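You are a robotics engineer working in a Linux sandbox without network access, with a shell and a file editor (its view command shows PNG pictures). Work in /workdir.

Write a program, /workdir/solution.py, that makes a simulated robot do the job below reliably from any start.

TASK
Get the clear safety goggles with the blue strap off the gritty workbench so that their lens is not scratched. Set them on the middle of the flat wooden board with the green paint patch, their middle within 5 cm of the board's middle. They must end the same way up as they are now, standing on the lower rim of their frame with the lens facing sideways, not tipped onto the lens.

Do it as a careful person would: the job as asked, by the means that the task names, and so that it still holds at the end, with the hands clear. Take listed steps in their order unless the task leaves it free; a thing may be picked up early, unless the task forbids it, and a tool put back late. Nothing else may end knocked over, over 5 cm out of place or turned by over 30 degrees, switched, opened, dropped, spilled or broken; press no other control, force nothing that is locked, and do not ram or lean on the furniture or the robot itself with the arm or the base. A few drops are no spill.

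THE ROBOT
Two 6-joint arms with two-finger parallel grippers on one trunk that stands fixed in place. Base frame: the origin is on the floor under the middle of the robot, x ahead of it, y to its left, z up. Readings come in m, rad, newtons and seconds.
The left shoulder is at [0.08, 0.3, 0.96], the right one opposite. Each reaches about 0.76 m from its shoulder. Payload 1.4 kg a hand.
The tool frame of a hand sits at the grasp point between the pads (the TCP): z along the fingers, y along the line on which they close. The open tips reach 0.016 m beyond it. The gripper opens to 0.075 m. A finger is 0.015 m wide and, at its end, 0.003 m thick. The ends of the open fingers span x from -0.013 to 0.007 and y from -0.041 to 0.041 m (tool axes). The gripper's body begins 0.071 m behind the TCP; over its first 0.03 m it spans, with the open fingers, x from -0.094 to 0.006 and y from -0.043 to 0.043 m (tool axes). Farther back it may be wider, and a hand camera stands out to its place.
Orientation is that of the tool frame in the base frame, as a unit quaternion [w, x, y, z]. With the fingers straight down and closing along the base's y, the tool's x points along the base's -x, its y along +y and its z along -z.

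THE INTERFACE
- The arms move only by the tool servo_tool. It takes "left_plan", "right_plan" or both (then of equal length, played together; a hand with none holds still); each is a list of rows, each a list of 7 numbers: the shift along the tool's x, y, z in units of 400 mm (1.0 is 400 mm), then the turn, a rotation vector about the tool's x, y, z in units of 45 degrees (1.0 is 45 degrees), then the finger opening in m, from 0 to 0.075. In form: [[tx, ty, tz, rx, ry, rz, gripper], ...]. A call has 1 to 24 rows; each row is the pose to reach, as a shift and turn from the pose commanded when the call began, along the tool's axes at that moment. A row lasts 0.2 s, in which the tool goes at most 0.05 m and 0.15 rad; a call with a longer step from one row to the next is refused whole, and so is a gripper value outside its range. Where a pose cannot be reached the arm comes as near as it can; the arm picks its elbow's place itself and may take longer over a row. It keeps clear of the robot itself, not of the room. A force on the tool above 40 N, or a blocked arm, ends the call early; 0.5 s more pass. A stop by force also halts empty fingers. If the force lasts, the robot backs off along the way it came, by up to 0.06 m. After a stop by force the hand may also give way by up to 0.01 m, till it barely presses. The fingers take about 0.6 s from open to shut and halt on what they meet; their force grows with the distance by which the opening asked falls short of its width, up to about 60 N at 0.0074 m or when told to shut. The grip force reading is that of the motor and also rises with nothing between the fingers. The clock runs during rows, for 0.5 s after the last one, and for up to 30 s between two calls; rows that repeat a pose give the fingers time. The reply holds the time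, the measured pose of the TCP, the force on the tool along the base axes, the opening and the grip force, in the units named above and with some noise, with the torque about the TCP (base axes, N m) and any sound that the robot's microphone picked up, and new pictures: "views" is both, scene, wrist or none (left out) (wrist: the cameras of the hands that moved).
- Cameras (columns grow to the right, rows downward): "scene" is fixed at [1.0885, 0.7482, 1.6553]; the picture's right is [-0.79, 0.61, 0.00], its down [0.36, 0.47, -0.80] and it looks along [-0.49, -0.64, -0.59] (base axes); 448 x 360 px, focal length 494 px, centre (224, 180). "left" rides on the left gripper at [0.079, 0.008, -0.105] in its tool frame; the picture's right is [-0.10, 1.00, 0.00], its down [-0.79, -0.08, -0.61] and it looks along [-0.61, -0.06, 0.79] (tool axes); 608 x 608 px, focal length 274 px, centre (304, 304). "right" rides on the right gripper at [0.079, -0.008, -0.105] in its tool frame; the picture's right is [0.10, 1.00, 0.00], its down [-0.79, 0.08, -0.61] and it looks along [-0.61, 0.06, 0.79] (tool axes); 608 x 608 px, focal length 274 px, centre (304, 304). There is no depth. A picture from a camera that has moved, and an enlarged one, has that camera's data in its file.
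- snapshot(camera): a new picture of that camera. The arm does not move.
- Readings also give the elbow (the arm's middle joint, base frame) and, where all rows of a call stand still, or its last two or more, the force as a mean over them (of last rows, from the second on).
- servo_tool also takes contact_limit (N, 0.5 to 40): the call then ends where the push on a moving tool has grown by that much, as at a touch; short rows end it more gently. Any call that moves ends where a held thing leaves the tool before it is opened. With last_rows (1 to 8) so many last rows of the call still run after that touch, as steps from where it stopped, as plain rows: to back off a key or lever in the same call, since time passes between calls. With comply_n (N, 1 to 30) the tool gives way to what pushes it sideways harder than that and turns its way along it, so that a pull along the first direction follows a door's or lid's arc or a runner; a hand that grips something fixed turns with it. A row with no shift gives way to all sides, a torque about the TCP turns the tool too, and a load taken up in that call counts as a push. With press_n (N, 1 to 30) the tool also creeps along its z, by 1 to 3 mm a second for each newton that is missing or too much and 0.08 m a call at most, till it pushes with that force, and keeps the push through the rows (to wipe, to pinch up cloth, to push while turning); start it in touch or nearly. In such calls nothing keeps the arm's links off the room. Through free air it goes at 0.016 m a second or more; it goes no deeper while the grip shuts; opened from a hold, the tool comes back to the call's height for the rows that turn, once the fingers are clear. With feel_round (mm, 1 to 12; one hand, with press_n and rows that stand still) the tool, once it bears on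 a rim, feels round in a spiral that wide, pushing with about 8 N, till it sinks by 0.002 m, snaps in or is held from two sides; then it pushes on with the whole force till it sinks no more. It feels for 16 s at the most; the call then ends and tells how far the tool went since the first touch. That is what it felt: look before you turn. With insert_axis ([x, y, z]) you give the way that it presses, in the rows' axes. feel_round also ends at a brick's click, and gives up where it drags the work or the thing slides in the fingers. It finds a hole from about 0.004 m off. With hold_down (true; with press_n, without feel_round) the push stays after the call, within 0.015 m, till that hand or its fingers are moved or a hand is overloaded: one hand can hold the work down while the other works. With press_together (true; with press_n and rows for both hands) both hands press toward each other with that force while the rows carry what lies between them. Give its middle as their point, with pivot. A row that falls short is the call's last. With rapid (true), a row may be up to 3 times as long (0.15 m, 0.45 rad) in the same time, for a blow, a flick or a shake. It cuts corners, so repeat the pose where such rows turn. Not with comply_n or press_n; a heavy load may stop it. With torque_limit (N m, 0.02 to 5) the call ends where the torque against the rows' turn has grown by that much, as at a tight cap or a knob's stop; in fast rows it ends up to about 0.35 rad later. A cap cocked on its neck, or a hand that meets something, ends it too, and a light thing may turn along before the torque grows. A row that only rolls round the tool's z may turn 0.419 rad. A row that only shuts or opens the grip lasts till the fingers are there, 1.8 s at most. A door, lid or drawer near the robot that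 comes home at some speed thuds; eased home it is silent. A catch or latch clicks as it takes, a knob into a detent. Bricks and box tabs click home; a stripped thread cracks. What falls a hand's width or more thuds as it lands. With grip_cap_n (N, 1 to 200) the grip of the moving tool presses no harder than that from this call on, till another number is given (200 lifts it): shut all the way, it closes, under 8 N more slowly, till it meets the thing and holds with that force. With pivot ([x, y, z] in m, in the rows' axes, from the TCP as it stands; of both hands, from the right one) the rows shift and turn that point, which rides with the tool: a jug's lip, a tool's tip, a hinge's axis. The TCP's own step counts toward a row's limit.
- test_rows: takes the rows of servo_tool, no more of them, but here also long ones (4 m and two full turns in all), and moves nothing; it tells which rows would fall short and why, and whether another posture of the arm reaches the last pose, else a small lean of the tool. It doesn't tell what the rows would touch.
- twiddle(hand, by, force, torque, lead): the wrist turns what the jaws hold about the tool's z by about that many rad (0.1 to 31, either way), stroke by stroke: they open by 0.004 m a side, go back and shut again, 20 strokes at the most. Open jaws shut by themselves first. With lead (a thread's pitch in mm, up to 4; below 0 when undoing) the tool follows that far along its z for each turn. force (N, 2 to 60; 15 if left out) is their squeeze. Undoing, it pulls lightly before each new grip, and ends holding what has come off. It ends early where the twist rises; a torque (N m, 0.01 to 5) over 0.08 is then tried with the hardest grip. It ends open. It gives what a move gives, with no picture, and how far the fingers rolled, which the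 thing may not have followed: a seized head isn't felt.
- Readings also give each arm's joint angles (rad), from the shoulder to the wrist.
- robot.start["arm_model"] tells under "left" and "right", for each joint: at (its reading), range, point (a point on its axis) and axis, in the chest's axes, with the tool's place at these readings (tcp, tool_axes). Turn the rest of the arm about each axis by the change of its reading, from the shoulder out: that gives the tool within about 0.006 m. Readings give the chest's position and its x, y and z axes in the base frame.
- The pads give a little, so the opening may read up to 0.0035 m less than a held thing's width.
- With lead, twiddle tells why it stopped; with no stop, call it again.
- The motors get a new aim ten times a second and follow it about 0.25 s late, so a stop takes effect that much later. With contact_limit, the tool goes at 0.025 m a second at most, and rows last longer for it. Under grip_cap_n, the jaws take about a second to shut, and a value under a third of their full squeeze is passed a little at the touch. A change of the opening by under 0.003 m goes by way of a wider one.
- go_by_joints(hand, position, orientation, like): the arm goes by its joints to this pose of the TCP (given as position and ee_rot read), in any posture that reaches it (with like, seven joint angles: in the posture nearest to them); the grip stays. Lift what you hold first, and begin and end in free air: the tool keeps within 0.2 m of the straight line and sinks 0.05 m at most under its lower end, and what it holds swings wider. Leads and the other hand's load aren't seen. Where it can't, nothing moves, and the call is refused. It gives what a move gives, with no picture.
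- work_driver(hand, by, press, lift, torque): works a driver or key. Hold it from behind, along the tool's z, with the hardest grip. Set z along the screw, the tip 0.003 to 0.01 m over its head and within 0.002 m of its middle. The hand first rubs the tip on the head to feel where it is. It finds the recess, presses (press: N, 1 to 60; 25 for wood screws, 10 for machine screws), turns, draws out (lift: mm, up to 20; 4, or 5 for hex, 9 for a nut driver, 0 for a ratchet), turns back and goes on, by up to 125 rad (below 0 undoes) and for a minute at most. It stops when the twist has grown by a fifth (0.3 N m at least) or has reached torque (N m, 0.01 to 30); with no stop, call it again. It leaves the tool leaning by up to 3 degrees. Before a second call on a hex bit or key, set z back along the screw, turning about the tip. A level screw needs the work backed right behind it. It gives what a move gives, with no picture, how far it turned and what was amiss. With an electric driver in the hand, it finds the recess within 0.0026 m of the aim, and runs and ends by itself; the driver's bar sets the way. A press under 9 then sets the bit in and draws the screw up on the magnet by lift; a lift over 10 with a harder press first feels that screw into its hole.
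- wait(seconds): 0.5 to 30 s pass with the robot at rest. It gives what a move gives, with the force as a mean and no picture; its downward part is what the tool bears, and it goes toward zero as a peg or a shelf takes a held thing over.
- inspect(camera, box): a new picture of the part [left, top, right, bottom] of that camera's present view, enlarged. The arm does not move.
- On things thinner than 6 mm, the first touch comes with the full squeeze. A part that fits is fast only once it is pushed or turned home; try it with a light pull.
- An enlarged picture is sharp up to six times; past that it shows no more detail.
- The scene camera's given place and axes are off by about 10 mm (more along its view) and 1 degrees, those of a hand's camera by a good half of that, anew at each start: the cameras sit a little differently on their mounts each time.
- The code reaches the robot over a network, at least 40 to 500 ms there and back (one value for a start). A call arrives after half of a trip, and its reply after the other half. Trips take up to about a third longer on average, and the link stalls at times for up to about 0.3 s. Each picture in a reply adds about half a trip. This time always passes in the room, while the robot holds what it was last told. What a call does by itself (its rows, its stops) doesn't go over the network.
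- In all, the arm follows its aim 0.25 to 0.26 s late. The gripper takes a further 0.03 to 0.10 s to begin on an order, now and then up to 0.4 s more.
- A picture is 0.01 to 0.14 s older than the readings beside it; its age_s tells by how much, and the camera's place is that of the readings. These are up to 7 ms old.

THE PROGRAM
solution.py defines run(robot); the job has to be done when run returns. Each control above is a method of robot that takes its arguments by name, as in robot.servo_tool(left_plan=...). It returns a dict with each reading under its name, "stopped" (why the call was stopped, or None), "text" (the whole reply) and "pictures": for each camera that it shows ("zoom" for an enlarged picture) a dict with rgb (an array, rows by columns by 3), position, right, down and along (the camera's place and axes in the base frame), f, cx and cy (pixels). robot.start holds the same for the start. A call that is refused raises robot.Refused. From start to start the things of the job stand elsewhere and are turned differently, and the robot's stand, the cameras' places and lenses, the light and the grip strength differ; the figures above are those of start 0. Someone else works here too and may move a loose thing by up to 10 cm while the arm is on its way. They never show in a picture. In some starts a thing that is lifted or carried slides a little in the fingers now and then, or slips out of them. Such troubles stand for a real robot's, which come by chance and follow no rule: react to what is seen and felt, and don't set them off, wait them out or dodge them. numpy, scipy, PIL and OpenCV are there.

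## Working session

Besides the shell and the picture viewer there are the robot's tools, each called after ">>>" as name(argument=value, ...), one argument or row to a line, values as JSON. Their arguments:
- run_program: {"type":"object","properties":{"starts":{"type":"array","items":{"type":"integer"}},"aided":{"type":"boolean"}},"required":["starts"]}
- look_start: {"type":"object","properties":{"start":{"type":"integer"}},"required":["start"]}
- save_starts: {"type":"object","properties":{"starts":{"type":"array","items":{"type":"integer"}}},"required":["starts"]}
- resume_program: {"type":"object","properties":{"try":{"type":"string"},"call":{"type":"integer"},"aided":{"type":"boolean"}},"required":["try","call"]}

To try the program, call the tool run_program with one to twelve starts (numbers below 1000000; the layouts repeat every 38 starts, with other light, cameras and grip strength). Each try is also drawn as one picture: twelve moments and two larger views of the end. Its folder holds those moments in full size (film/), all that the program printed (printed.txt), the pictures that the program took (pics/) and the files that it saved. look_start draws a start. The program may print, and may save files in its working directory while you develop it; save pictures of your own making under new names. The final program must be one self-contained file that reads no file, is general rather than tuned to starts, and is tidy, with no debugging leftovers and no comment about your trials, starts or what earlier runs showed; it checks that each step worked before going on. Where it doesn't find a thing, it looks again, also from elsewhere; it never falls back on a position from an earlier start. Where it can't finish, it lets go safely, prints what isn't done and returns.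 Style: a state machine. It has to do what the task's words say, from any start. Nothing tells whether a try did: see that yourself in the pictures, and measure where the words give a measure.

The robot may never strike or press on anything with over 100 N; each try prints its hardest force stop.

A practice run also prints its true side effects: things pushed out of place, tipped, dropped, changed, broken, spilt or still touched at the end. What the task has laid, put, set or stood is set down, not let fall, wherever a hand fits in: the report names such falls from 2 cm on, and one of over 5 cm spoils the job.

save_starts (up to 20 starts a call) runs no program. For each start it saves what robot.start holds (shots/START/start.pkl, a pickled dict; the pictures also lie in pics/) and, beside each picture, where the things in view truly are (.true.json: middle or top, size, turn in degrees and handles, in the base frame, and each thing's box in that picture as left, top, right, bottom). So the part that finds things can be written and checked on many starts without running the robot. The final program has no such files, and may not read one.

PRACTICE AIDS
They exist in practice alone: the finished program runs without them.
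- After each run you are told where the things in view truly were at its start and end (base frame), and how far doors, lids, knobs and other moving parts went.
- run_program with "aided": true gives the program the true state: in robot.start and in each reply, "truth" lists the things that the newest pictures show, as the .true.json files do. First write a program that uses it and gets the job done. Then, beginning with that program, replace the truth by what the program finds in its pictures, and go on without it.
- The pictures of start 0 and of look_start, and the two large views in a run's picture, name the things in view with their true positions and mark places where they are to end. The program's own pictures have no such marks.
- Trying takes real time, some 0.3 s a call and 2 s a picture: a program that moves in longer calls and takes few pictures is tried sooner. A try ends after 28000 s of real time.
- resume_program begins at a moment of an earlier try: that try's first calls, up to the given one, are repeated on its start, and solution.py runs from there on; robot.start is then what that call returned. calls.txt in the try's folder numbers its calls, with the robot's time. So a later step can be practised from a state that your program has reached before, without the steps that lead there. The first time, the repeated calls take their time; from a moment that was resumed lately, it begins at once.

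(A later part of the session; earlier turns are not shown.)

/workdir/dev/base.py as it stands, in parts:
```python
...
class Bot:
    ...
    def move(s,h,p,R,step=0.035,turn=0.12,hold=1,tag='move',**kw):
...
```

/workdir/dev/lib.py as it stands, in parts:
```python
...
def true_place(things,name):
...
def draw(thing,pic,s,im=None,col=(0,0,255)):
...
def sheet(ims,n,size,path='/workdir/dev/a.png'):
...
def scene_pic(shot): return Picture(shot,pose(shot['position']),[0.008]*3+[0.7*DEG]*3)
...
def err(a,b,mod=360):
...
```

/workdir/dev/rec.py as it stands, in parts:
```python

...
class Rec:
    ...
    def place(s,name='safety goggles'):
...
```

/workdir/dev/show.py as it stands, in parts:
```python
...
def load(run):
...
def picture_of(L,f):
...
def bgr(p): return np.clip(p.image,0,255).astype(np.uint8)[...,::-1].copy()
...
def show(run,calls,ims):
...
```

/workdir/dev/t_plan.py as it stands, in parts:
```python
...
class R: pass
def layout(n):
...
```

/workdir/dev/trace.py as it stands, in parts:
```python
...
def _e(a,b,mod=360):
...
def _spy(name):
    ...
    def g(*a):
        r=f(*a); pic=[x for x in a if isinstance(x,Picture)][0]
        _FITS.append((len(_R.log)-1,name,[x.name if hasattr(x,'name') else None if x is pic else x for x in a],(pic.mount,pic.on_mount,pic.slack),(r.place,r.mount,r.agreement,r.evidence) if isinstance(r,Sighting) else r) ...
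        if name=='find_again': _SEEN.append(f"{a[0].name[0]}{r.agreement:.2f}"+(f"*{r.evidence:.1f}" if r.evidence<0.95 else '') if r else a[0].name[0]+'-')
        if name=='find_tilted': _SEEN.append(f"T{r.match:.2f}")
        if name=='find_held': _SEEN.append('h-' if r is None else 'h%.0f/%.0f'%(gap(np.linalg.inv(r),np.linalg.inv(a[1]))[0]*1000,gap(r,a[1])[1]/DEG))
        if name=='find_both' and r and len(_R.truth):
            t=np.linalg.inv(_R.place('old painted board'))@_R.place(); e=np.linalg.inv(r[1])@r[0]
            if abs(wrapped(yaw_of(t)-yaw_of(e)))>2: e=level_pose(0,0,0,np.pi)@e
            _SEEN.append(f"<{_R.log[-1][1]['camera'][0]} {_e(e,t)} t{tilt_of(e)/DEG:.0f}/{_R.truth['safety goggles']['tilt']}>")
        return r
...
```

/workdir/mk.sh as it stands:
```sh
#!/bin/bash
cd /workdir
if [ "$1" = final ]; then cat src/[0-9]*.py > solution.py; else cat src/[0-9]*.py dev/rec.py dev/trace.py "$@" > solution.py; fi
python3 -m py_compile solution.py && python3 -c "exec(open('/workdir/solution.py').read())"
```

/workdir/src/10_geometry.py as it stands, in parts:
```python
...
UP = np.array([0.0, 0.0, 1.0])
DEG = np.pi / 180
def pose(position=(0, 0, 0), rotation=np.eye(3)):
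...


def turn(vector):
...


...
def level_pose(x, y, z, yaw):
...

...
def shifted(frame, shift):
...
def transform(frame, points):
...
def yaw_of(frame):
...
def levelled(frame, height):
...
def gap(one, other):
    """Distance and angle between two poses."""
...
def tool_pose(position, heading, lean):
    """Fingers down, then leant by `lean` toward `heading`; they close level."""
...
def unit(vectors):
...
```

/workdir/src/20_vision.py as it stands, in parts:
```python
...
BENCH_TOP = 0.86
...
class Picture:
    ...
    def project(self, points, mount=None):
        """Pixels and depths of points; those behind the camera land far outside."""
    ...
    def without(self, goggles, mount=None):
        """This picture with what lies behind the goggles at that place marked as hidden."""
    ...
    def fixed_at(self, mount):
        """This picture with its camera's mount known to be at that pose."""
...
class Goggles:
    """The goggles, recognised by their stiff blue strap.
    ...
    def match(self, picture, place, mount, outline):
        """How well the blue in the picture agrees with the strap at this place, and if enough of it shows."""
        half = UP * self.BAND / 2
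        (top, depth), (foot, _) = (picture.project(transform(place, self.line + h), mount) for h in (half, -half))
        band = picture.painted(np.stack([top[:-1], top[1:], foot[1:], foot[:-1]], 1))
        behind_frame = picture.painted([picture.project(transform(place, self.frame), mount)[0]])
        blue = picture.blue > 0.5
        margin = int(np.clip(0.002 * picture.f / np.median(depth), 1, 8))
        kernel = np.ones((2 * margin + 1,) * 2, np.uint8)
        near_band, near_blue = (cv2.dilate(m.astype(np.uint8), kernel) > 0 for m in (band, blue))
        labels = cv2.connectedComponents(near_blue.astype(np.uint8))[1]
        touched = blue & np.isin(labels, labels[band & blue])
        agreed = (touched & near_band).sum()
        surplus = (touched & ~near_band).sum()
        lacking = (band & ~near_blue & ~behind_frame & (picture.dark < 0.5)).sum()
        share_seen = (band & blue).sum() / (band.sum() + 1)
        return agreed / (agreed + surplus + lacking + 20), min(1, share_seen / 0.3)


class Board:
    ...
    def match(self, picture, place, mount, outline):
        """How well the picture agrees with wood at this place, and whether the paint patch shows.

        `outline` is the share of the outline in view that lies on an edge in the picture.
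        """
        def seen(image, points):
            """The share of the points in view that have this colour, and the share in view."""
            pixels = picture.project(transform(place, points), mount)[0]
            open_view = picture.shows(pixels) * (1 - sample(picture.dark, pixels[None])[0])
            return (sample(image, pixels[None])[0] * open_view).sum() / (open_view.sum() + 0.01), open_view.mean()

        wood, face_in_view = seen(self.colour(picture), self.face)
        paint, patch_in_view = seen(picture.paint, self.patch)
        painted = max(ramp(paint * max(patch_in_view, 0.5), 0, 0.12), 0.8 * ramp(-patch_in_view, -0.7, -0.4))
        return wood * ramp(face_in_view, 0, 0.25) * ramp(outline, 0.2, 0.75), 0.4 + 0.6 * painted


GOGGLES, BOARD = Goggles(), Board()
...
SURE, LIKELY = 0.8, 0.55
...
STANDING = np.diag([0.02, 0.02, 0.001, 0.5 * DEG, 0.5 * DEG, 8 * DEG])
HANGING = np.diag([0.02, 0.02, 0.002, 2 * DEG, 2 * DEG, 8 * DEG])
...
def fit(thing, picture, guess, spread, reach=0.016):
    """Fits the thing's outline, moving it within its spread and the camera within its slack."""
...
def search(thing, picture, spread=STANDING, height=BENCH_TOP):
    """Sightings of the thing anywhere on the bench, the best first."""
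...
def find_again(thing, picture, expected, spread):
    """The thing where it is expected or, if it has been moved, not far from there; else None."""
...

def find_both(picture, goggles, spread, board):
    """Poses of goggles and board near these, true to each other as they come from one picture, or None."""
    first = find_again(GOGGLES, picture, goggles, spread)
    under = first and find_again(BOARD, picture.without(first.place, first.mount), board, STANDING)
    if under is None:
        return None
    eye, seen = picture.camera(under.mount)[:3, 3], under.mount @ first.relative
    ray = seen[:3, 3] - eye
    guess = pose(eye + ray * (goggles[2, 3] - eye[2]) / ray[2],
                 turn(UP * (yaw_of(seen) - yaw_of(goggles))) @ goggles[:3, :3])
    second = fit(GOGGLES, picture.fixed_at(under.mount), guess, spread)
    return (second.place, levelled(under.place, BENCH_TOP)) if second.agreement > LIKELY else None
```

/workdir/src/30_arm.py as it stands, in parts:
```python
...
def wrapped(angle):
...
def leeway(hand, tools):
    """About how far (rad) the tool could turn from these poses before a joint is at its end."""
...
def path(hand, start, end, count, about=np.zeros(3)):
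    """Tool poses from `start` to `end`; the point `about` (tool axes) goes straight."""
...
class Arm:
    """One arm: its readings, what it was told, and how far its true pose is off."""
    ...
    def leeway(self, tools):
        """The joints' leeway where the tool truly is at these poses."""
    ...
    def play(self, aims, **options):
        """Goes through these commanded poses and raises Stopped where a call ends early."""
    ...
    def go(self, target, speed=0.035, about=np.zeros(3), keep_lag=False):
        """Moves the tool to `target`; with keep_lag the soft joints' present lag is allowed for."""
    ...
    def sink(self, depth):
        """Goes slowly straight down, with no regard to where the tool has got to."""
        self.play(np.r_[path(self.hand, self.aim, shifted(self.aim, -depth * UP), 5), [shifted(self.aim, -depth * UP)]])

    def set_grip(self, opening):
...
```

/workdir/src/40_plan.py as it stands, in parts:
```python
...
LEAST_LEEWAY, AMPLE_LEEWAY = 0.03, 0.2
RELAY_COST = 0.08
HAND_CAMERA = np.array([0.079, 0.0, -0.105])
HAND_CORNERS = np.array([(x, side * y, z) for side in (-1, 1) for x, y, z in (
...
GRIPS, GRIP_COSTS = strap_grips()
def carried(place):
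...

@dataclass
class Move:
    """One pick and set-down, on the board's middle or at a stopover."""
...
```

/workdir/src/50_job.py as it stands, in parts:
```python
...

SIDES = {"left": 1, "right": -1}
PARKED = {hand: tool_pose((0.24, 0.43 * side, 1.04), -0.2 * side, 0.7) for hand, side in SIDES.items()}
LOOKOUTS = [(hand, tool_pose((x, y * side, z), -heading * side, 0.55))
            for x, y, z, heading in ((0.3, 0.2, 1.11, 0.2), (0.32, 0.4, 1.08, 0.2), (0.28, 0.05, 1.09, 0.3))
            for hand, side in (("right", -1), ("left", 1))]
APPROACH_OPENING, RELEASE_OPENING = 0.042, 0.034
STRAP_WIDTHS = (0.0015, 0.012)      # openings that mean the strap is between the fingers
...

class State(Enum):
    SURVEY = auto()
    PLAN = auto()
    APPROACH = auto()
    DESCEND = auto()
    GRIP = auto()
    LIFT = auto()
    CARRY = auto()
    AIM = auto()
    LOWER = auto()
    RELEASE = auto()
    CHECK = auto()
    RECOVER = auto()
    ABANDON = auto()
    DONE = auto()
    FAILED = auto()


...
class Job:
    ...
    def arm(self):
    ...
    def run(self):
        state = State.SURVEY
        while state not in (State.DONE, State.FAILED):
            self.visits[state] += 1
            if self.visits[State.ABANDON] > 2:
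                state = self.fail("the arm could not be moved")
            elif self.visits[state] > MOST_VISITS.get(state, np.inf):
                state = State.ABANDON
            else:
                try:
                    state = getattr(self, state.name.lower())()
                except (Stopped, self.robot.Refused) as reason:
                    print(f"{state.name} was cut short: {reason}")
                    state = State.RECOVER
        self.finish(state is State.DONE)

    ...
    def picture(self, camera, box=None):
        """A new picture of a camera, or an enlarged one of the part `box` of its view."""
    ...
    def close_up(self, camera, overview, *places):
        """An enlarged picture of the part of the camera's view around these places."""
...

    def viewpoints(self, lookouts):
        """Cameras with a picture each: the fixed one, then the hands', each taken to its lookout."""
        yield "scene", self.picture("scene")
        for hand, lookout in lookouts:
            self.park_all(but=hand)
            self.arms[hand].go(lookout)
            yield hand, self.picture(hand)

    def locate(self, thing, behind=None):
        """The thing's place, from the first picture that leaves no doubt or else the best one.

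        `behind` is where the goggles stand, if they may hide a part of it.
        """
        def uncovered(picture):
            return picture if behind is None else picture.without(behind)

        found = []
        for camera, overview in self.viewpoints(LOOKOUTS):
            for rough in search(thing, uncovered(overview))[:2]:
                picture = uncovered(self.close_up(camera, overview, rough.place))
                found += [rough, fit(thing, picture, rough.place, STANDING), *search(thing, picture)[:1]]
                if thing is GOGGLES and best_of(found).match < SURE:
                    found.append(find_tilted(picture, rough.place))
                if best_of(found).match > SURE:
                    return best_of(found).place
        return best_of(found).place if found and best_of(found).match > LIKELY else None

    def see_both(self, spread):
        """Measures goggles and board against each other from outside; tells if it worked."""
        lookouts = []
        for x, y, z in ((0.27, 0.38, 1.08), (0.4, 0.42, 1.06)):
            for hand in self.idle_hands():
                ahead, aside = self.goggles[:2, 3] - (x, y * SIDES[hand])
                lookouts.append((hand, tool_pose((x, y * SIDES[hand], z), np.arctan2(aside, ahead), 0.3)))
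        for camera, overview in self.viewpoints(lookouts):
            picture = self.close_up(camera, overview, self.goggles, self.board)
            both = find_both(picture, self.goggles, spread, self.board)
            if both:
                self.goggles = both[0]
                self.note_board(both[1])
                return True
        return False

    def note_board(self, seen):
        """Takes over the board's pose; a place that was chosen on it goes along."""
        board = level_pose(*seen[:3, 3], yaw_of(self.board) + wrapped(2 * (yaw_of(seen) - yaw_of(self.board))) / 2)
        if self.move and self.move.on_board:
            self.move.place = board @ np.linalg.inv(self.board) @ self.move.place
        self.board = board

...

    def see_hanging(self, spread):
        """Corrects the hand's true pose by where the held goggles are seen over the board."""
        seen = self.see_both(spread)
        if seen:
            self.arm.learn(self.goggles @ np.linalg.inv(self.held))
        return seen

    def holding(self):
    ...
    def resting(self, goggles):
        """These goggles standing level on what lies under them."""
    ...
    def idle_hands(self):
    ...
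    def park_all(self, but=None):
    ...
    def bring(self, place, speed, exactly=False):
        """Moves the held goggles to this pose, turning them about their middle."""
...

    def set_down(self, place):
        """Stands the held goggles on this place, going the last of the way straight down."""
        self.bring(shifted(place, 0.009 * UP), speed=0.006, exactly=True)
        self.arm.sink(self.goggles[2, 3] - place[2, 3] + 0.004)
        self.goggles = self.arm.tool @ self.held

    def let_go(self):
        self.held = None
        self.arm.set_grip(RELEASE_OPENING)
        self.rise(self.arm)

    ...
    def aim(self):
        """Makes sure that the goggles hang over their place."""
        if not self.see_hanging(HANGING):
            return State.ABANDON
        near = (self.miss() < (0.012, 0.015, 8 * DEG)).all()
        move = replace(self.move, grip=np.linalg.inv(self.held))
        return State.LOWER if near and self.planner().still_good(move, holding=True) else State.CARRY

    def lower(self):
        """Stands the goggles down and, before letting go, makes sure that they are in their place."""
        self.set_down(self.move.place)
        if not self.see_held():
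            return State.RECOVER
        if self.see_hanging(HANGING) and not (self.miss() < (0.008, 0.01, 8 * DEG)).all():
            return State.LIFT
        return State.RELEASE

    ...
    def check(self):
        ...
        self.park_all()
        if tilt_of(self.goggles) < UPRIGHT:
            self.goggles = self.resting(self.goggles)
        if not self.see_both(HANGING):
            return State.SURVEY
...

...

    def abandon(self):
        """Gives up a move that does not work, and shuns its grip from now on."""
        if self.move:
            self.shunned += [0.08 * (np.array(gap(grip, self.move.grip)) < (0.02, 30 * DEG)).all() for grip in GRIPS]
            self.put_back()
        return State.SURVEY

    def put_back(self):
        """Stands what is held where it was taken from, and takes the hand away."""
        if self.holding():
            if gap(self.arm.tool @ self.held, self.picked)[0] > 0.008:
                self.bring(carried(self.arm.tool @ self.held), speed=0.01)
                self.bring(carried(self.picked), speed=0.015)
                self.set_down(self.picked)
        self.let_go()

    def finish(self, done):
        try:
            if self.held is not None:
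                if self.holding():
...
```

```bash
cd /workdir && sed -i 's/ramp(outline, 0.2, 0.75)/ramp(outline, 0.3, 0.9)/' src/20_vision.py && cat > dev/t_gog.py <<'EOF'
exec(open('/workdir/dev/show.py').read().split("if __name__")[0])
_m=Goggles.match
def m(self,p,pl,mo,o):
    global LAST; LAST=o; return _m(self,p,pl,mo,o)
Goggles.match=m
ims=[]
for a in sys.argv[1:]:
  run,cs=a.split(':'); L,F=load(run)
  for c in map(int,cs.split(',')):
    f=[f for f in F if f[0]==c and f[1]=='find_again' and f[2][0]=='goggles'][0]
    p=picture_of(L,f); s=fit(GOGGLES,p,f[2][2],f[2][3],reach=0.025); print(run,c,'%.2f %.2f o%.2f'%(s.agreement,s.evidence,LAST))
    im=bgr(p); im2=np.dstack([p.blue*255,p.dark*120,p.dark*0]).astype(np.uint8); draw(GOGGLES,p,s,im2,(255,255,255))
    for u in p.project(transform(s.place,GOGGLES.frame),s.mount)[0]: cv2.circle(im2,(int(u[0]),int(u[1])),1,(0,0,255),-1)
    u=p.project(s.place[:3,3]+UP*0.03,s.mount)[0].astype(int); cr=lambda i: cv2.getRectSubPix(i,(240,240),(float(u[0]),float(u[1])))
    ims+= [cr(im),cr(im2)]
sheet(ims,4,(400,400))
EOF
python3 dev/t_gog.py 011_start17:31 011_start6:30,71 011_start10:30
```

```text
011_start17 31 0.83 1.00 o0.88
011_start6 30 0.74 1.00 o0.74
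011_start6 71 0.80 1.00 o0.90
011_start10 30 0.43 1.00 o0.38
```

View /workdir/dev/a.png

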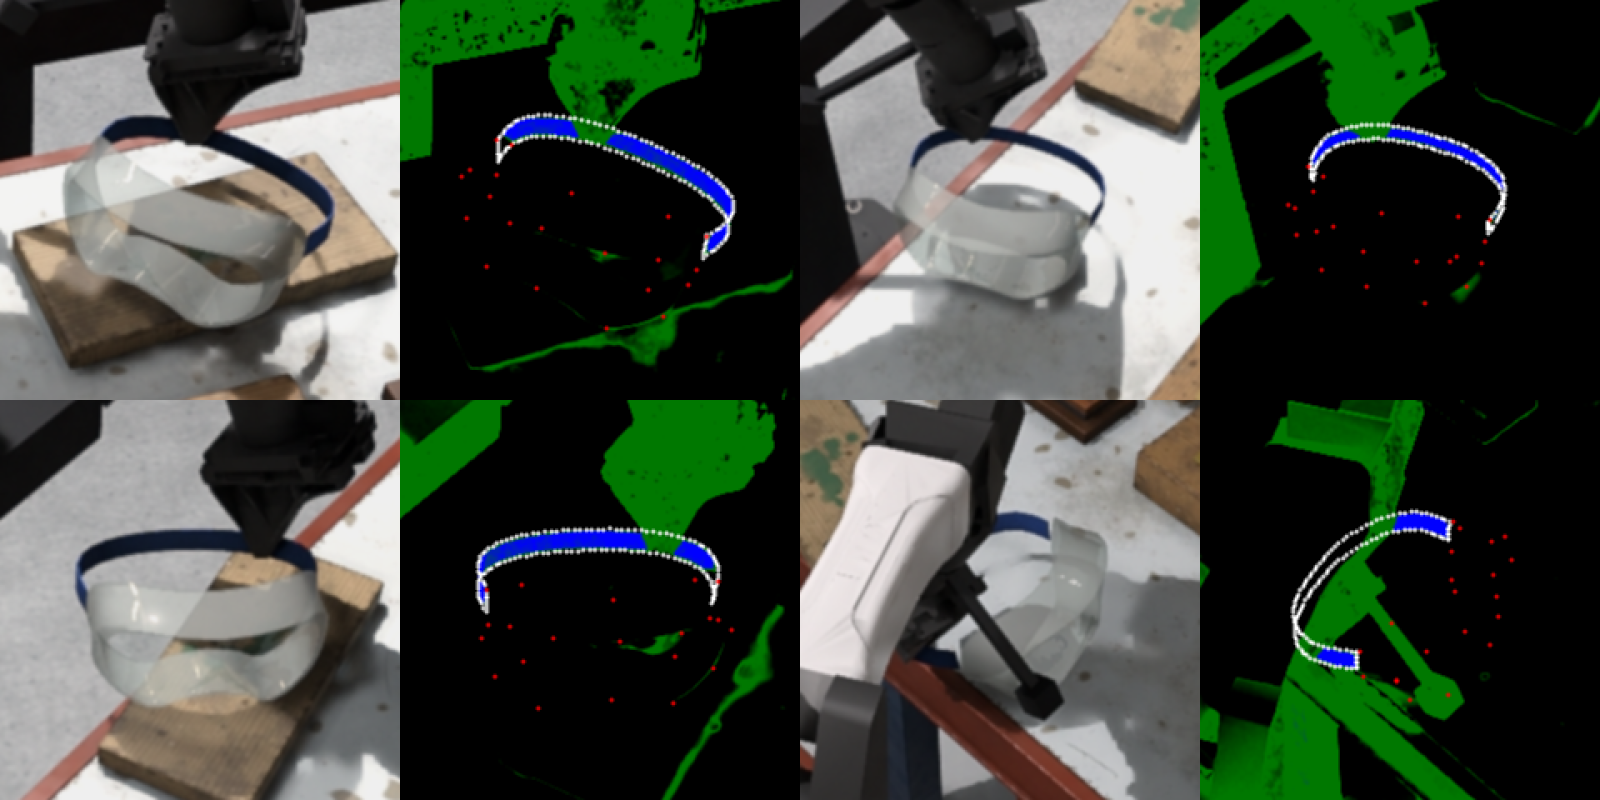

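```bash
cd /workdir && python3 - <<'EOF'
p='/workdir/src/20_vision.py'; s=open(p).read()
s=s.replace("margin = int(np.clip(0.002 * picture.f / np.median(depth), 1, 8))","margin = int(min(0.002 * picture.f / np.median(depth) + 1.3, 8))")
a=s.index('def find_both(')
s=s[:a]+'''def find_both(picture, goggles, spread, board):
    """Sightings of goggles and board near these poses, true to each other as they share a camera, or None."""
    first = find_again(GOGGLES, picture, goggles, spread)
    under = first and find_again(BOARD, picture.without(first.place, first.mount), board, STANDING)
    if under is None:
        return None
    eye, seen = picture.camera(under.mount)[:3, 3], under.mount @ first.relative
    ray = seen[:3, 3] - eye
    guess = pose(eye + ray * (goggles[2, 3] - eye[2]) / ray[2],
                 turn(UP * (yaw_of(seen) - yaw_of(goggles))) @ goggles[:3, :3])
    return fit(GOGGLES, picture.fixed_at(under.mount), guess, spread), under
'''
open(p,'w').write(s)

p='/workdir/src/50_job.py'; s=open(p).read()
a=s.index('    def see_both('); b=s.index('    def note_board(')
s=s[:a]+'''    def see_both(self, with_hands=True):
        """Measures goggles and board against each other from outside; tells if it worked."""
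        lookouts = [(hand, facing(self.goggles, (x, y * SIDES[hand], z)))
                    for x, y, z in SIDE_LOOKOUTS for hand in self.idle_hands() if with_hands]
        best, score = None, LIKELY
        for camera, overview in self.viewpoints(lookouts):
            both = find_both(self.close_up(camera, overview, self.goggles, self.board),
                             self.goggles, HANGING, self.board)
            if both and min(both[0].match, both[1].agreement) > score:
                best, score = both, min(both[0].match, both[1].agreement)
            if score > SURE:
                break
        if best:
            self.goggles = best[0].place
            self.note_board(best[1].place)
        return best is not None

'''+s[b:]
s=s.replace('''        board = level_pose(*seen[:3, 3], yaw_of(self.board) + wrapped(2 * (yaw_of(seen) - yaw_of(self.board))) / 2)
''','''        turned = wrapped(2 * (yaw_of(seen) - yaw_of(self.board))) / 2
        board = level_pose(*seen[:2, 3], BENCH_TOP, yaw_of(self.board) + turned)
''')
s=s.replace('''            self.park_all(but=hand)
            self.arms[hand].go(lookout)
            yield hand, self.picture(hand)
''','''            if self.arms[hand].leeway(lookout) > 2 * LEAST_LEEWAY:
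                self.park_all(but=hand)
                self.arms[hand].go(lookout)
                yield hand, self.picture(hand)
''')
s=s.replace('''APPROACH_OPENING,''','''SIDE_LOOKOUTS = ((0.27, 0.38, 1.08), (0.42, 0.42, 1.06))    # of the left hand, while the right one works
APPROACH_OPENING,''',1)
s=s.replace('''class State(Enum):''','''def facing(place, position):
    """The tool pose at this position whose camera looks toward the place."""
    ahead, aside = place[:2, 3] - position[:2]
    return tool_pose(position, np.clip(np.arctan2(aside, ahead), -1.0, 1.0), 0.6)


class State(Enum):''')
s=s.replace('''    def see_hanging(self, spread):
        """Corrects the hand's true pose by where the held goggles are seen over the board."""
        seen = self.see_both(spread)
''','''    def see_hanging(self):
        """Corrects the hand's true pose by where the held goggles are seen from outside; tells if it worked."""
        seen = self.see_both(with_hands=self.move.on_board)
''')
s=s.replace('''        if not self.see_hanging(HANGING):
            return State.ABANDON''','''        if not self.see_hanging() and self.move.on_board:
            return State.ABANDON''')
s=s.replace("if self.see_hanging(HANGING) and not","if self.move.on_board and self.see_hanging() and not").replace("self.see_both(HANGING)","self.see_both()")
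a=s.index('    def abandon('); b=s.index('        except (Stopped, self.robot.Refused) as reason:\n            print(f"The hands')
s=s[:a]+'''    def abandon(self):
        """Gives up a move that does not work: puts back what is held, and shuns that grip from now on."""
        if self.move is None:
            return State.SURVEY
        self.shunned += [0.08 * (np.array(gap(grip, self.move.grip)) < (0.02, 30 * DEG)).all() for grip in GRIPS]
        if self.holding() and gap(carried(self.arm.tool @ self.held), carried(self.picked))[0] > 0.02:
            try:
                self.bring(carried(self.picked), speed=0.015)
            except Stopped as reason:
                print(f"The way back was cut short: {reason}")
        self.stand_down()
        return State.SURVEY

    def finish(self, done):
        try:
            if self.held is not None:
                self.stand_down()
            self.park_all()
'''+s[b:]
a=s.index('    def set_down('); b=s.index('    def let_go(')
s=s[:a]+'''    def touch_down(self):
        """Takes the held goggles straight down till they stand."""
        goggles = self.arm.tool @ self.held
        self.arm.sink(max((goggles - self.resting(goggles))[2, 3] + 0.004, 0))
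        self.goggles = self.arm.tool @ self.held

    def stand_down(self):
        if self.holding():
            self.touch_down()
        self.let_go()

'''+s[b:]
s=s.replace('''        self.set_down(self.move.place)
''','''        self.bring(shifted(self.move.place, 0.009 * UP), speed=0.006, exactly=True)
        self.touch_down()
''')
open(p,'w').write(s)

p='/workdir/src/30_arm.py'; s=open(p).read()
s=s.replace('''        self.play(np.r_[path(self.hand, self.aim, shifted(self.aim, -depth * UP), 5), [shifted(self.aim, -depth * UP)]])
''','''        end = shifted(self.aim, -depth * UP)
        self.play(np.r_[path(self.hand, self.aim, end, int(depth / 0.003) + 1), [end]])
''')
open(p,'w').write(s)
p='/workdir/dev/trace.py'; s=open(p).read()
s=s.replace("e=np.linalg.inv(r[1])@r[0]","e=np.linalg.inv(levelled(r[1].place,BENCH_TOP))@r[0].place").replace("{_e(e,t)} t","{r[0].match:.2f} {_e(e,t)} t").replace("if isinstance(r,Sighting) else r))","if isinstance(r,Sighting) else [(x.place,x.mount,x.agreement,x.evidence) for x in r] if isinstance(r,tuple) else r))")
open(p,'w').write(s)
EOF
./mk.sh; cat > dev/t_locate.py <<'EOF'
exec(open('/workdir/dev/t_plan.py').read().split("if __name__")[0])
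exec(open('/workdir/src/50_job.py').read())
for hand,T in LOOKOUTS: print(hand,round(float(leeway(hand,T)),2),end='; ')
print()
for hand in SIDES:
  for x,y,z in SIDE_LOOKOUTS:
    print(hand,[round(float(leeway(hand,facing(pose((gx,gy,0.9)),np.array((x,y*SIDES[hand],z))))),2) for gx in (0.36,0.6) for gy in (-0.1,0.05,0.25)])
for n in range(38):
    th=layout(n)
    if not th: continue
    st=pickle.load(open(f'/workdir/shots/{n}/start.pkl','rb')); p=scene_pic(st['pictures']['scene']); out=f"{n} cam{np.round(p.mount[:3,3],1)}"
    for T,name in ((GOGGLES,'safety goggles'),(BOARD,'old painted board')):
        t=true_place(th,name); S=search(T,p); ok=[gap(s.place,t)[0]<0.04 and abs(err(s.place,t,360 if T is GOGGLES else 180)[1])<8 for s in S]
        out+=f" | {max([s.match for s,o in zip(S,ok) if o],default=0):.2f} false {max([s.match for s,o in zip(S,ok) if not o],default=0):.2f}"
    print(out)
EOF
python3 dev/t_locate.py
```

```text
right 0.12; left 0.12; right 0.14; left 0.14; right 0.13; left 0.13; 
left [-0.11, -0.11, -0.1, -0.1, -0.04, 0.08]
left [-0.06, -0.06, -0.06, -0.06, -0.06, 0.05]
right [-0.11, -0.11, -0.11, -0.01, -0.08, -0.11]
right [-0.06, -0.06, -0.06, -0.06, -0.06, -0.06]
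0 cam[1.1 0.7 1.7] | 0.93 false 0.36 | 0.99 false 0.14
1 cam[0.9 0.2 1.6] | 0.94 false 0.58 | 0.98 false 0.26
2 cam[0.9 0.5 1.5] | 0.82 false 0.26 | 0.64 false 0.14
4 cam[ 0.7 -0.4  1.6] | 0.34 false 0.09 | 1.00 false 0.20
6 cam[ 0.8 -0.5  1.7] | 0.00 false 0.00 | 0.98 false 0.24
7 cam[0.8 0.4 1.6] | 0.97 false 0.26 | 1.00 false 0.10
8 cam[0.9 0.1 1.6] | 0.91 false 0.24 | 0.77 false 0.26
9 cam[ 0.8 -0.4  1.6] | 0.84 false 0.17 | 0.94 false 0.18
10 cam[ 0.1 -0.5  1.8] | 0.21 false 0.05 | 0.96 false 0.22
11 cam[ 1.  -0.2  1.5] | 0.92 false 0.56 | 1.00 false 0.19
12 cam[ 0.5 -0.5  1.7] | 0.00 false 0.02 | 1.00 false 0.28
13 cam[ 0.7 -0.4  1.6] | 0.85 false 0.34 | 0.99 false 0.18
14 cam[0.9 0.5 1.5] | 0.90 false 0.52 | 1.00 false 0.08
15 cam[ 0.8 -0.1  1.6] | 0.48 false 0.14 | 0.97 false 0.02
16 cam[ 0.9 -0.   1.6] | 0.92 false 0.36 | 0.97 false 0.02
17 cam[ 1.  -0.2  1.5] | 0.91 false 0.33 | 0.99 false 0.35
19 cam[0.7 0.2 1.6] | 0.88 false 0.45 | 0.99 false 0.00
20 cam[ 0.9 -0.4  1.4] | 0.95 false 0.68 | 1.00 false 0.33
21 cam[0.2 0.6 1.5] | 0.94 false 0.30 | 0.59 false 0.27
22 cam[ 0.9 -0.4  1.5] | 0.88 false 0.45 | 1.00 false 0.20
23 cam[0.9 0.  1.7] | 0.92 false 0.15 | 0.98 false 0.34
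24 cam[ 0.9 -0.8  1.6] | 0.50 false 0.54 | 1.00 false 0.16
25 cam[ 0.9 -0.4  1.5] | 0.90 false 0.48 | 1.00 false 0.25
26 cam[ 0.7 -0.6  1.4] | 0.97 false 0.29 | 1.00 false 0.23
27 cam[ 0.7 -0.5  1.6] | 0.65 false 0.23 | 0.99 false 0.16
28 cam[0.  0.3 1.7] | 0.79 false 0.29 | 0.66 false 0.24
29 cam[ 0.6 -0.5  1.5] | 0.88 false 0.43 | 0.99 false 0.19
30 cam[0.8 0.1 1.6] | 0.88 false 0.11 | 0.57 false 0.24
31 cam[ 0.4 -0.5  1.7] | 0.72 false 0.30 | 1.00 false 0.08
32 cam[0.7 0.9 1.7] | 0.89 false 0.57 | 0.59 false 0.15
33 cam[-0.1 -0.5  1.7] | 0.73 false 0.41 | 1.00 false 0.29
35 cam[ 0.7 -0.5  1.5] | 0.79 false 0.50 | 1.00 false 0.35
36 cam[-0.2 -0.6  1.8] | 0.00 false 0.28 | 1.00 false 0.29
37 cam[0.9 0.1 1.7] | 0.94 false 0.31 | 0.82 false 0.20
```

```bash
cd /workdir && python3 - <<'EOF'
p='/workdir/src/50_job.py'; s=open(p).read()
a=s.index('def facing('); b=s.index('class State(Enum)')
s=s[:a]+s[b:]
a=s.index('LOOKOUTS = [('); b=s.index('APPROACH_OPENING,')
s=s[:a]+'''# Places for a look with the left hand's camera; the right hand's are their mirror images.
LOOKOUTS = ((0.3, 0.2, 1.11), (0.32, 0.4, 1.08), (0.28, 0.05, 1.09))
SIDE_LOOKOUTS = ((0.3, 0.36, 1.04), (0.42, 0.42, 1.04))     # clear of the other arm at its work
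'''+s[b:]
a=s.index('    def viewpoints('); b=s.index('    def locate(')
s=s[:a]+'''    def viewpoints(self, lookouts, point=None):
        """Cameras with a picture each: the fixed one, then the idle hands', looking at `point` or ahead."""
        yield "scene", self.picture("scene")
        for x, y, z in lookouts:
            for hand in self.idle_hands():
                position = np.array([x, y * SIDES[hand], z])
                ahead = (x + 0.25, 0.7 * position[1], BENCH_TOP)
                self.park_all(but=hand)
                self.arms[hand].go(facing(self.arms[hand], position, ahead if point is None else point))
                yield hand, self.picture(hand)

'''+s[b:]
s=s.replace('''        lookouts = [(hand, facing(self.goggles, (x, y * SIDES[hand], z)))
                    for x, y, z in SIDE_LOOKOUTS for hand in self.idle_hands() if with_hands]
''','').replace("in self.viewpoints(lookouts):","in self.viewpoints(SIDE_LOOKOUTS if with_hands else (), self.goggles[:3, 3]):")
s=s.replace('SIDES = {"left": 1, "right": -1}','SIDES = {"right": -1, "left": 1}')
open(p,'w').write(s)
p='/workdir/src/40_plan.py'; s=open(p).read()
s=s.replace("HAND_CAMERA = np.array([0.079, 0.0, -0.105])","HAND_CAMERA, CAMERA_AXIS = np.array([0.079, 0.0, -0.105]), np.array([-0.61, 0.0, 0.79])")
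s=s.replace('''@dataclass
class Move:''','''def facing(arm, position, point):
    """The tool pose at this position, well within reach, whose camera looks most straight at the point."""
    tools = np.array([tool_pose(position, heading, lean)
                      for heading in np.arange(-1.4, 1.5, 0.2) for lean in np.arange(0.3, 0.95, 0.1)])
    toward = unit(point - (tools[:, :3, :3] @ HAND_CAMERA + position))
    straight = (tools[:, :3, :3] @ CAMERA_AXIS * toward).sum(1)
    return tools[np.argmax(straight + 10 * np.minimum(arm.leeway(tools), 0.12))]


@dataclass
class Move:''')
open(p,'w').write(s)
EOF
./mk.sh; cat > dev/q.py <<'EOF'
exec(open('/workdir/dev/t_plan.py').read().split("if __name__")[0])
r=R(); r.start=pickle.load(open('/workdir/shots/0/start.pkl','rb')); arm=Arm(r,'left')
def d(pos,pt):
    T=facing(arm,np.array(pos),np.array(pt)); to=unit(pt-transform(T,HAND_CAMERA))
    way=path('left',PARKED['left'],T,10)
    return f"off{np.degrees(np.arccos(T[:3,:3]@CAMERA_AXIS@to)):.0f} l{np.degrees(np.arccos(-T[2,2])):.0f} h{np.degrees(np.arctan2(-T[1,0],-T[0,0])):.0f} lee{arm.leeway(T):.2f}/{arm.leeway(way).min():.2f}"
for pos in SIDE_LOOKOUTS:
    print(pos,[d(pos,(gx,gy,0.9)) for gx in (0.36,0.6) for gy in (-0.25,0.05,0.2)])
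for pos in LOOKOUTS: print(pos,d(pos,(pos[0]+0.25,0.7*pos[1],0.86)))
print(arm.leeway(PARKED['left']))
EOF
python3 dev/q.py
```

```text
(0.3, 0.36, 1.04) ['off41 l34 h-34 lee0.15/0.15', 'off30 l29 h-34 lee0.13/0.13', 'off22 l29 h-34 lee0.13/0.13', 'off25 l40 h-34 lee0.17/0.15', 'off9 l34 h-34 lee0.15/0.15', 'off5 l29 h-23 lee0.16/0.15']
(0.42, 0.42, 1.04) ['off42 l46 h-46 lee0.12/0.12', 'off41 l46 h-46 lee0.12/0.12', 'off42 l46 h-46 lee0.12/0.12', 'off25 l46 h-46 lee0.12/0.12', 'off17 l46 h-46 lee0.12/0.12', 'off13 l34 h-34 lee0.16/0.16']
(0.3, 0.2, 1.11) off20 l34 h-11 lee0.14/0.14
(0.32, 0.4, 1.08) off18 l34 h-11 lee0.16/0.15
(0.28, 0.05, 1.09) off18 l29 h-23 lee0.12/0.12
0.14556288513487825
```

```bash
cd /workdir && sed -i 's/SIDE_LOOKOUTS = ((0.3, 0.36, 1.04), (0.42, 0.42, 1.04))/SIDE_LOOKOUTS = ((0.23, 0.33, 1.04), (0.34, 0.38, 1.03))/' src/50_job.py && ./mk.sh && python3 dev/q.py
```

```text
(0.23, 0.33, 1.04) ['off44 l34 h-23 lee0.12/0.12', 'off29 l34 h-23 lee0.12/0.12', 'off18 l34 h-23 lee0.12/0.12', 'off29 l40 h-23 lee0.14/0.13', 'off11 l34 h-23 lee0.12/0.12', 'off5 l34 h-23 lee0.12/0.12']
(0.34, 0.38, 1.03) ['off35 l34 h-46 lee0.12/0.12', 'off29 l34 h-46 lee0.12/0.12', 'off24 l34 h-46 lee0.12/0.12', 'off18 l40 h-46 lee0.13/0.13', 'off6 l34 h-46 lee0.12/0.12', 'off4 l29 h-34 lee0.16/0.15']
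(0.3, 0.2, 1.11) off20 l34 h-11 lee0.14/0.14
(0.32, 0.4, 1.08) off18 l34 h-11 lee0.16/0.15
(0.28, 0.05, 1.09) off18 l29 h-23 lee0.12/0.12
0.14556288513487825
```

>>> run_program(
  starts=[17,6,10,36],
  aided=true,
)

```text
start 17: the program ran to its end; ended at 66 s after 46 calls; force stops 0; side effects: none; picture: runs/012_start17/film.png
truly, at the start (base frame, m): safety goggles middle [0.478, -0.189, 0.897], turned 10.0 degrees; old painted board middle [0.481, 0.059, 0.87], turned 3.0 degrees; oilstone middle [0.652, 0.23, 0.876], turned -90.0 degrees; paring chisel middle [0.735, 0.21, 0.87], turned 84.0 degrees; pine block middle [0.655, -0.285, 0.895], turned -90.0 degrees; wedge carton middle [0.721, 0.443, 0.918], turned -111.0 degrees; left screw thread middle [0.655, -0.005, 0.91], slid to -0.0075 (shut -0.008, open 0.0); left screw middle [0.655, -0.005, 0.917], turned to -1080.0 degrees (shut -1080.0, open 0.0); right screw middle [0.655, -0.085, 0.909], turned to 0.0 degrees (shut -1080.0, open 0.0); marked pine rail middle [0.815, 0.2, 0.88], turned -90.0 degrees; beech block with a brass plate middle [0.655, -0.045, 0.883], turned -90.0 degrees; oil can middle [0.5, -0.32, 0.533], turned 70.0 degrees
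truly, at the end (base frame, m): safety goggles middle [0.462, 0.064, 0.917], turned 33.0 degrees; old painted board middle [0.481, 0.059, 0.87], turned 3.0 degrees; mortar lump middle [0.613, -0.465, 0.865], turned -40.0 degrees; mortar lump middle [0.632, -0.403, 0.864], turned -90.0 degrees
truly, parts that move: left screw thread slides from -8 (shut) to 0 (open) mm: -7.5 at the start, -7.5 to -7.5 on the way, -7.5 at the end; left screw turns from -1080 (shut) to 0 (open) degrees: -1080 at the start, -1080 to -1080 on the way, -1080 at the end; right screw turns from -1080 (shut) to 0 (open) degrees: 0 at the start, 0 to 0 on the way, 0 at the end; nail slides from 0 (shut) to 29 (open) mm: 0 at the start, 0 to 0 on the way, 0 at the end
Done: the goggles stand on the middle of the board.

start 6: the program ran to its end; ended at 119 s after 87 calls; force stops 0; side effects: none; picture: runs/012_start6/film.png
truly, at the start (base frame, m): safety goggles middle [0.527, -0.265, 0.897], turned -49.0 degrees; old painted board middle [0.447, 0.228, 0.87], turned 10.0 degrees; big screwdriver middle [0.405, 0.592, 0.896], turned -172.0 degrees; wide chisel middle [0.435, 0.646, 0.882], turned 178.0 degrees; ash tool handle middle [0.313, 0.682, 0.896], turned -78.0 degrees; oak chisel middle [0.438, 0.666, 0.901], turned 21.0 degrees; mortar lump middle [0.682, -0.403, 0.864], turned -90.0 degrees; mortar lump middle [0.663, -0.465, 0.865], turned -40.0 degrees; pine block middle [0.705, -0.285, 0.895], turned -90.0 degrees; oilstone middle [0.702, 0.23, 0.876], turned -90.0 degrees; stubby screwdriver middle [0.341, 0.718, 0.886], turned 97.0 degrees; orange pliers middle [0.461, 0.694, 0.899], turned -155.0 degrees; tool tub middle [0.434, 0.7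, 0.902], turned -90.0 degrees; mortise chisel middle [0.51, 0.7, 0.888], turned -162.0 degrees
truly, at the end (base frame, m): safety goggles middle [0.467, 0.232, 0.917], turned -20.0 degrees; old painted board middle [0.447, 0.228, 0.87], turned 10.0 degrees; big screwdriver middle [0.405, 0.592, 0.896], turned -172.0 degrees; ash tool handle middle [0.313, 0.682, 0.896], turned -78.0 degrees; wide chisel middle [0.435, 0.646, 0.882], turned 178.0 degrees; stubby screwdriver middle [0.341, 0.718, 0.886], turned 97.0 degrees; oak chisel middle [0.438, 0.666, 0.901], turned 21.0 degrees; orange pliers middle [0.461, 0.694, 0.899], turned -155.0 degrees; tool tub middle [0.434, 0.7, 0.902], turned -90.0 degrees; rusty bolster middle [0.462, 0.726, 0.906], turned 178.0 degrees; beech tool handle middle [0.346, 0.779, 0.9], turned -8.0 degrees; weathered packer middle [0.35, 0.777, 0.874], turned 179.0 degrees; striped screwdriver middle [0.307, 0.807, 0.93], turned 175.0 degrees; mortise chisel middle [0.51, 0.7, 0.888], turned -162.0 degrees; red screwdriver middle [0.364, 0.799, 0.881], turned 173.0 degrees; grey bolster middle [0.55, 0.714, 0.914], turned -99.0 degrees
truly, parts that move: nail slides from 0 (shut) to 29 (open) mm: 0 at the start, 0 to 0 on the way, 0 at the end; right screw turns from -1080 (shut) to 0 (open) degrees: 0 at the start, 0 to 0 on the way, 0 at the end; left screw turns from -1080 (shut) to 0 (open) degrees: -1080 at the start, -1080 to -1080 on the way, -1080 at the end; left screw thread slides from -8 (shut) to 0 (open) mm: -7.5 at the start, -7.5 to -7.5 on the way, -7.5 at the end
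Done: the goggles stand on the middle of the board.

start 10: the program ran to its end; ended at 160 s after 118 calls; force stops 0; side effects: none; picture: runs/012_start10/film.png
truly, at the start (base frame, m): safety goggles middle [0.551, -0.302, 0.897], turned -89.0 degrees; old painted board middle [0.569, 0.207, 0.87], turned 165.0 degrees; ash tool handle middle [0.413, 0.632, 0.896], turned -78.0 degrees; oak chisel middle [0.538, 0.616, 0.901], turned 21.0 degrees; dark chisel middle [0.383, 0.663, 0.871], turned -85.0 degrees; tool tub middle [0.534, 0.65, 0.902], turned -90.0 degrees; rusty bolster middle [0.562, 0.676, 0.906], turned 178.0 degrees; oilstone middle [0.802, 0.18, 0.876], turned -90.0 degrees; grey bolster middle [0.65, 0.664, 0.914], turned -99.0 degrees
truly, at the end (base frame, m): safety goggles middle [0.549, 0.209, 0.917], turned 16.0 degrees; old painted board middle [0.569, 0.207, 0.87], turned 165.0 degrees; split chisel handle middle [0.465, 0.571, 0.884], turned 6.0 degrees; ash tool handle middle [0.413, 0.632, 0.896], turned -78.0 degrees; dark chisel middle [0.383, 0.663, 0.871], turned -85.0 degrees; big screwdriver middle [0.505, 0.542, 0.896], turned -172.0 degrees; stubby screwdriver middle [0.441, 0.668, 0.886], turned 97.0 degrees; wide chisel middle [0.535, 0.596, 0.882], turned 178.0 degrees; small chisel middle [0.497, 0.62, 0.869], turned -178.0 degrees; oak chisel middle [0.538, 0.616, 0.901], turned 21.0 degrees; long-nose pliers middle [0.516, 0.67, 0.881], turned -146.0 degrees; orange pliers middle [0.561, 0.644, 0.899], turned -155.0 degrees; tool tub middle [0.534, 0.65, 0.902], turned -90.0 degrees; striped screwdriver middle [0.407, 0.757, 0.93], turned 175.0 degrees; beech tool handle middle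 [0.446, 0.729, 0.9], turned -8.0 degrees; weathered packer middle [0.45, 0.727, 0.874], turned 179.0 degrees
truly, parts that move: nail slides from 0 (shut) to 29 (open) mm: 0 at the start, 0 to 0 on the way, 0 at the end; right screw turns from -1080 (shut) to 0 (open) degrees: 0 at the start, 0 to 0 on the way, 0 at the end; left screw turns from -1080 (shut) to 0 (open) degrees: -1080 at the start, -1080 to -1080 on the way, -1080 at the end; left screw thread slides from -8 (shut) to 0 (open) mm: -7.5 at the start, -7.5 to -7.5 on the way, -7.5 at the end
The way back was cut short: stopped in row 21 (right hand): the held thing left the tool; the commanded pose is now the measured one
Done: the goggles stand on the middle of the board.

start 36: the program ran to its end; ended at 71 s after 51 calls; force stops 0; side effects: none; picture: runs/012_start36/film.png
truly, at the start (base frame, m): safety goggles middle [0.354, -0.082, 0.897], turned -93.0 degrees; old painted board middle [0.426, 0.162, 0.87], turned -39.0 degrees; pine block middle [0.605, -0.285, 0.895], turned -90.0 degrees; mortar lump middle [0.582, -0.403, 0.864], turned -90.0 degrees; oilstone middle [0.602, 0.23, 0.876], turned -90.0 degrees; mortar lump middle [0.563, -0.465, 0.865], turned -40.0 degrees; right screw middle [0.605, -0.085, 0.909], turned to 0.0 degrees (shut -1080.0, open 0.0); paring chisel middle [0.685, 0.21, 0.87], turned 84.0 degrees; sanding block middle [0.695, -0.355, 0.875], turned -88.0 degrees; wedge carton middle [0.671, 0.443, 0.918], turned -111.0 degrees; beech block with a brass plate middle [0.605, -0.045, 0.883], turned -90.0 degrees; burred cold chisel middle [0.752, -0.3, 0.87], turned -95.0 degrees; left screw thread middle [0.605, -0.005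, 0.91], slid to -0.0075 (shut -0.008, open 0.0); left screw middle [0.605, -0.005, 0.917], turned to -1080.0 degrees (shut -1080.0, open 0.0); oak chisel middle [0.338, 0.666, 0.901], turned 21.0 degrees; marked pine rail middle [0.765, 0.2, 0.88], turned -90.0 degrees
truly, at the end (base frame, m): safety goggles middle [0.442, 0.15, 0.917], turned -69.0 degrees; old painted board middle [0.426, 0.162, 0.87], turned -39.0 degrees; big screwdriver middle [0.305, 0.592, 0.896], turned -172.0 degrees; wide chisel middle [0.335, 0.646, 0.882], turned 178.0 degrees; oak chisel middle [0.338, 0.666, 0.901], turned 21.0 degrees; ash tool handle middle [0.213, 0.682, 0.896], turned -78.0 degrees; stubby screwdriver middle [0.241, 0.718, 0.886], turned 97.0 degrees; tool tub middle [0.334, 0.7, 0.902], turned -90.0 degrees; rusty bolster middle [0.362, 0.726, 0.906], turned 178.0 degrees; mortar lump middle [0.563, -0.465, 0.865], turned -40.0 degrees; mortar lump middle [0.582, -0.403, 0.864], turned -90.0 degrees; narrow chisel middle [0.338, 0.75, 0.88], turned -178.0 degrees; grey bolster middle [0.45, 0.714, 0.914], turned -99.0 degrees; beech tool handle middle [0.246, 0.779, 0.9], turned -8.0 degrees; weathered packer middle [0.25, 0.777, 0.874], turned 179.0 degrees; striped screwdriver middle [0.207, 0.807, 0.93], turned 175.0 degrees
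truly, parts that move: right screw turns from -1080 (shut) to 0 (open) degrees: 0 at the start, 0 to 0 on the way, 0 at the end; left screw thread slides from -8 (shut) to 0 (open) mm: -7.5 at the start, -7.5 to -7.5 on the way, -7.5 at the end; left screw turns from -1080 (shut) to 0 (open) degrees: -1080 at the start, -1080 to -1080 on the way, -1080 at the end; nail slides from 0 (shut) to 29 (open) mm: 0 at the start, 0 to 0 on the way, 0 at the end; vice jaw slides from 0 (shut) to 80 (open) mm: 0 at the start, 0 to 0 on the way, 0 at the end
Done: the goggles stand on the middle of the board.
```

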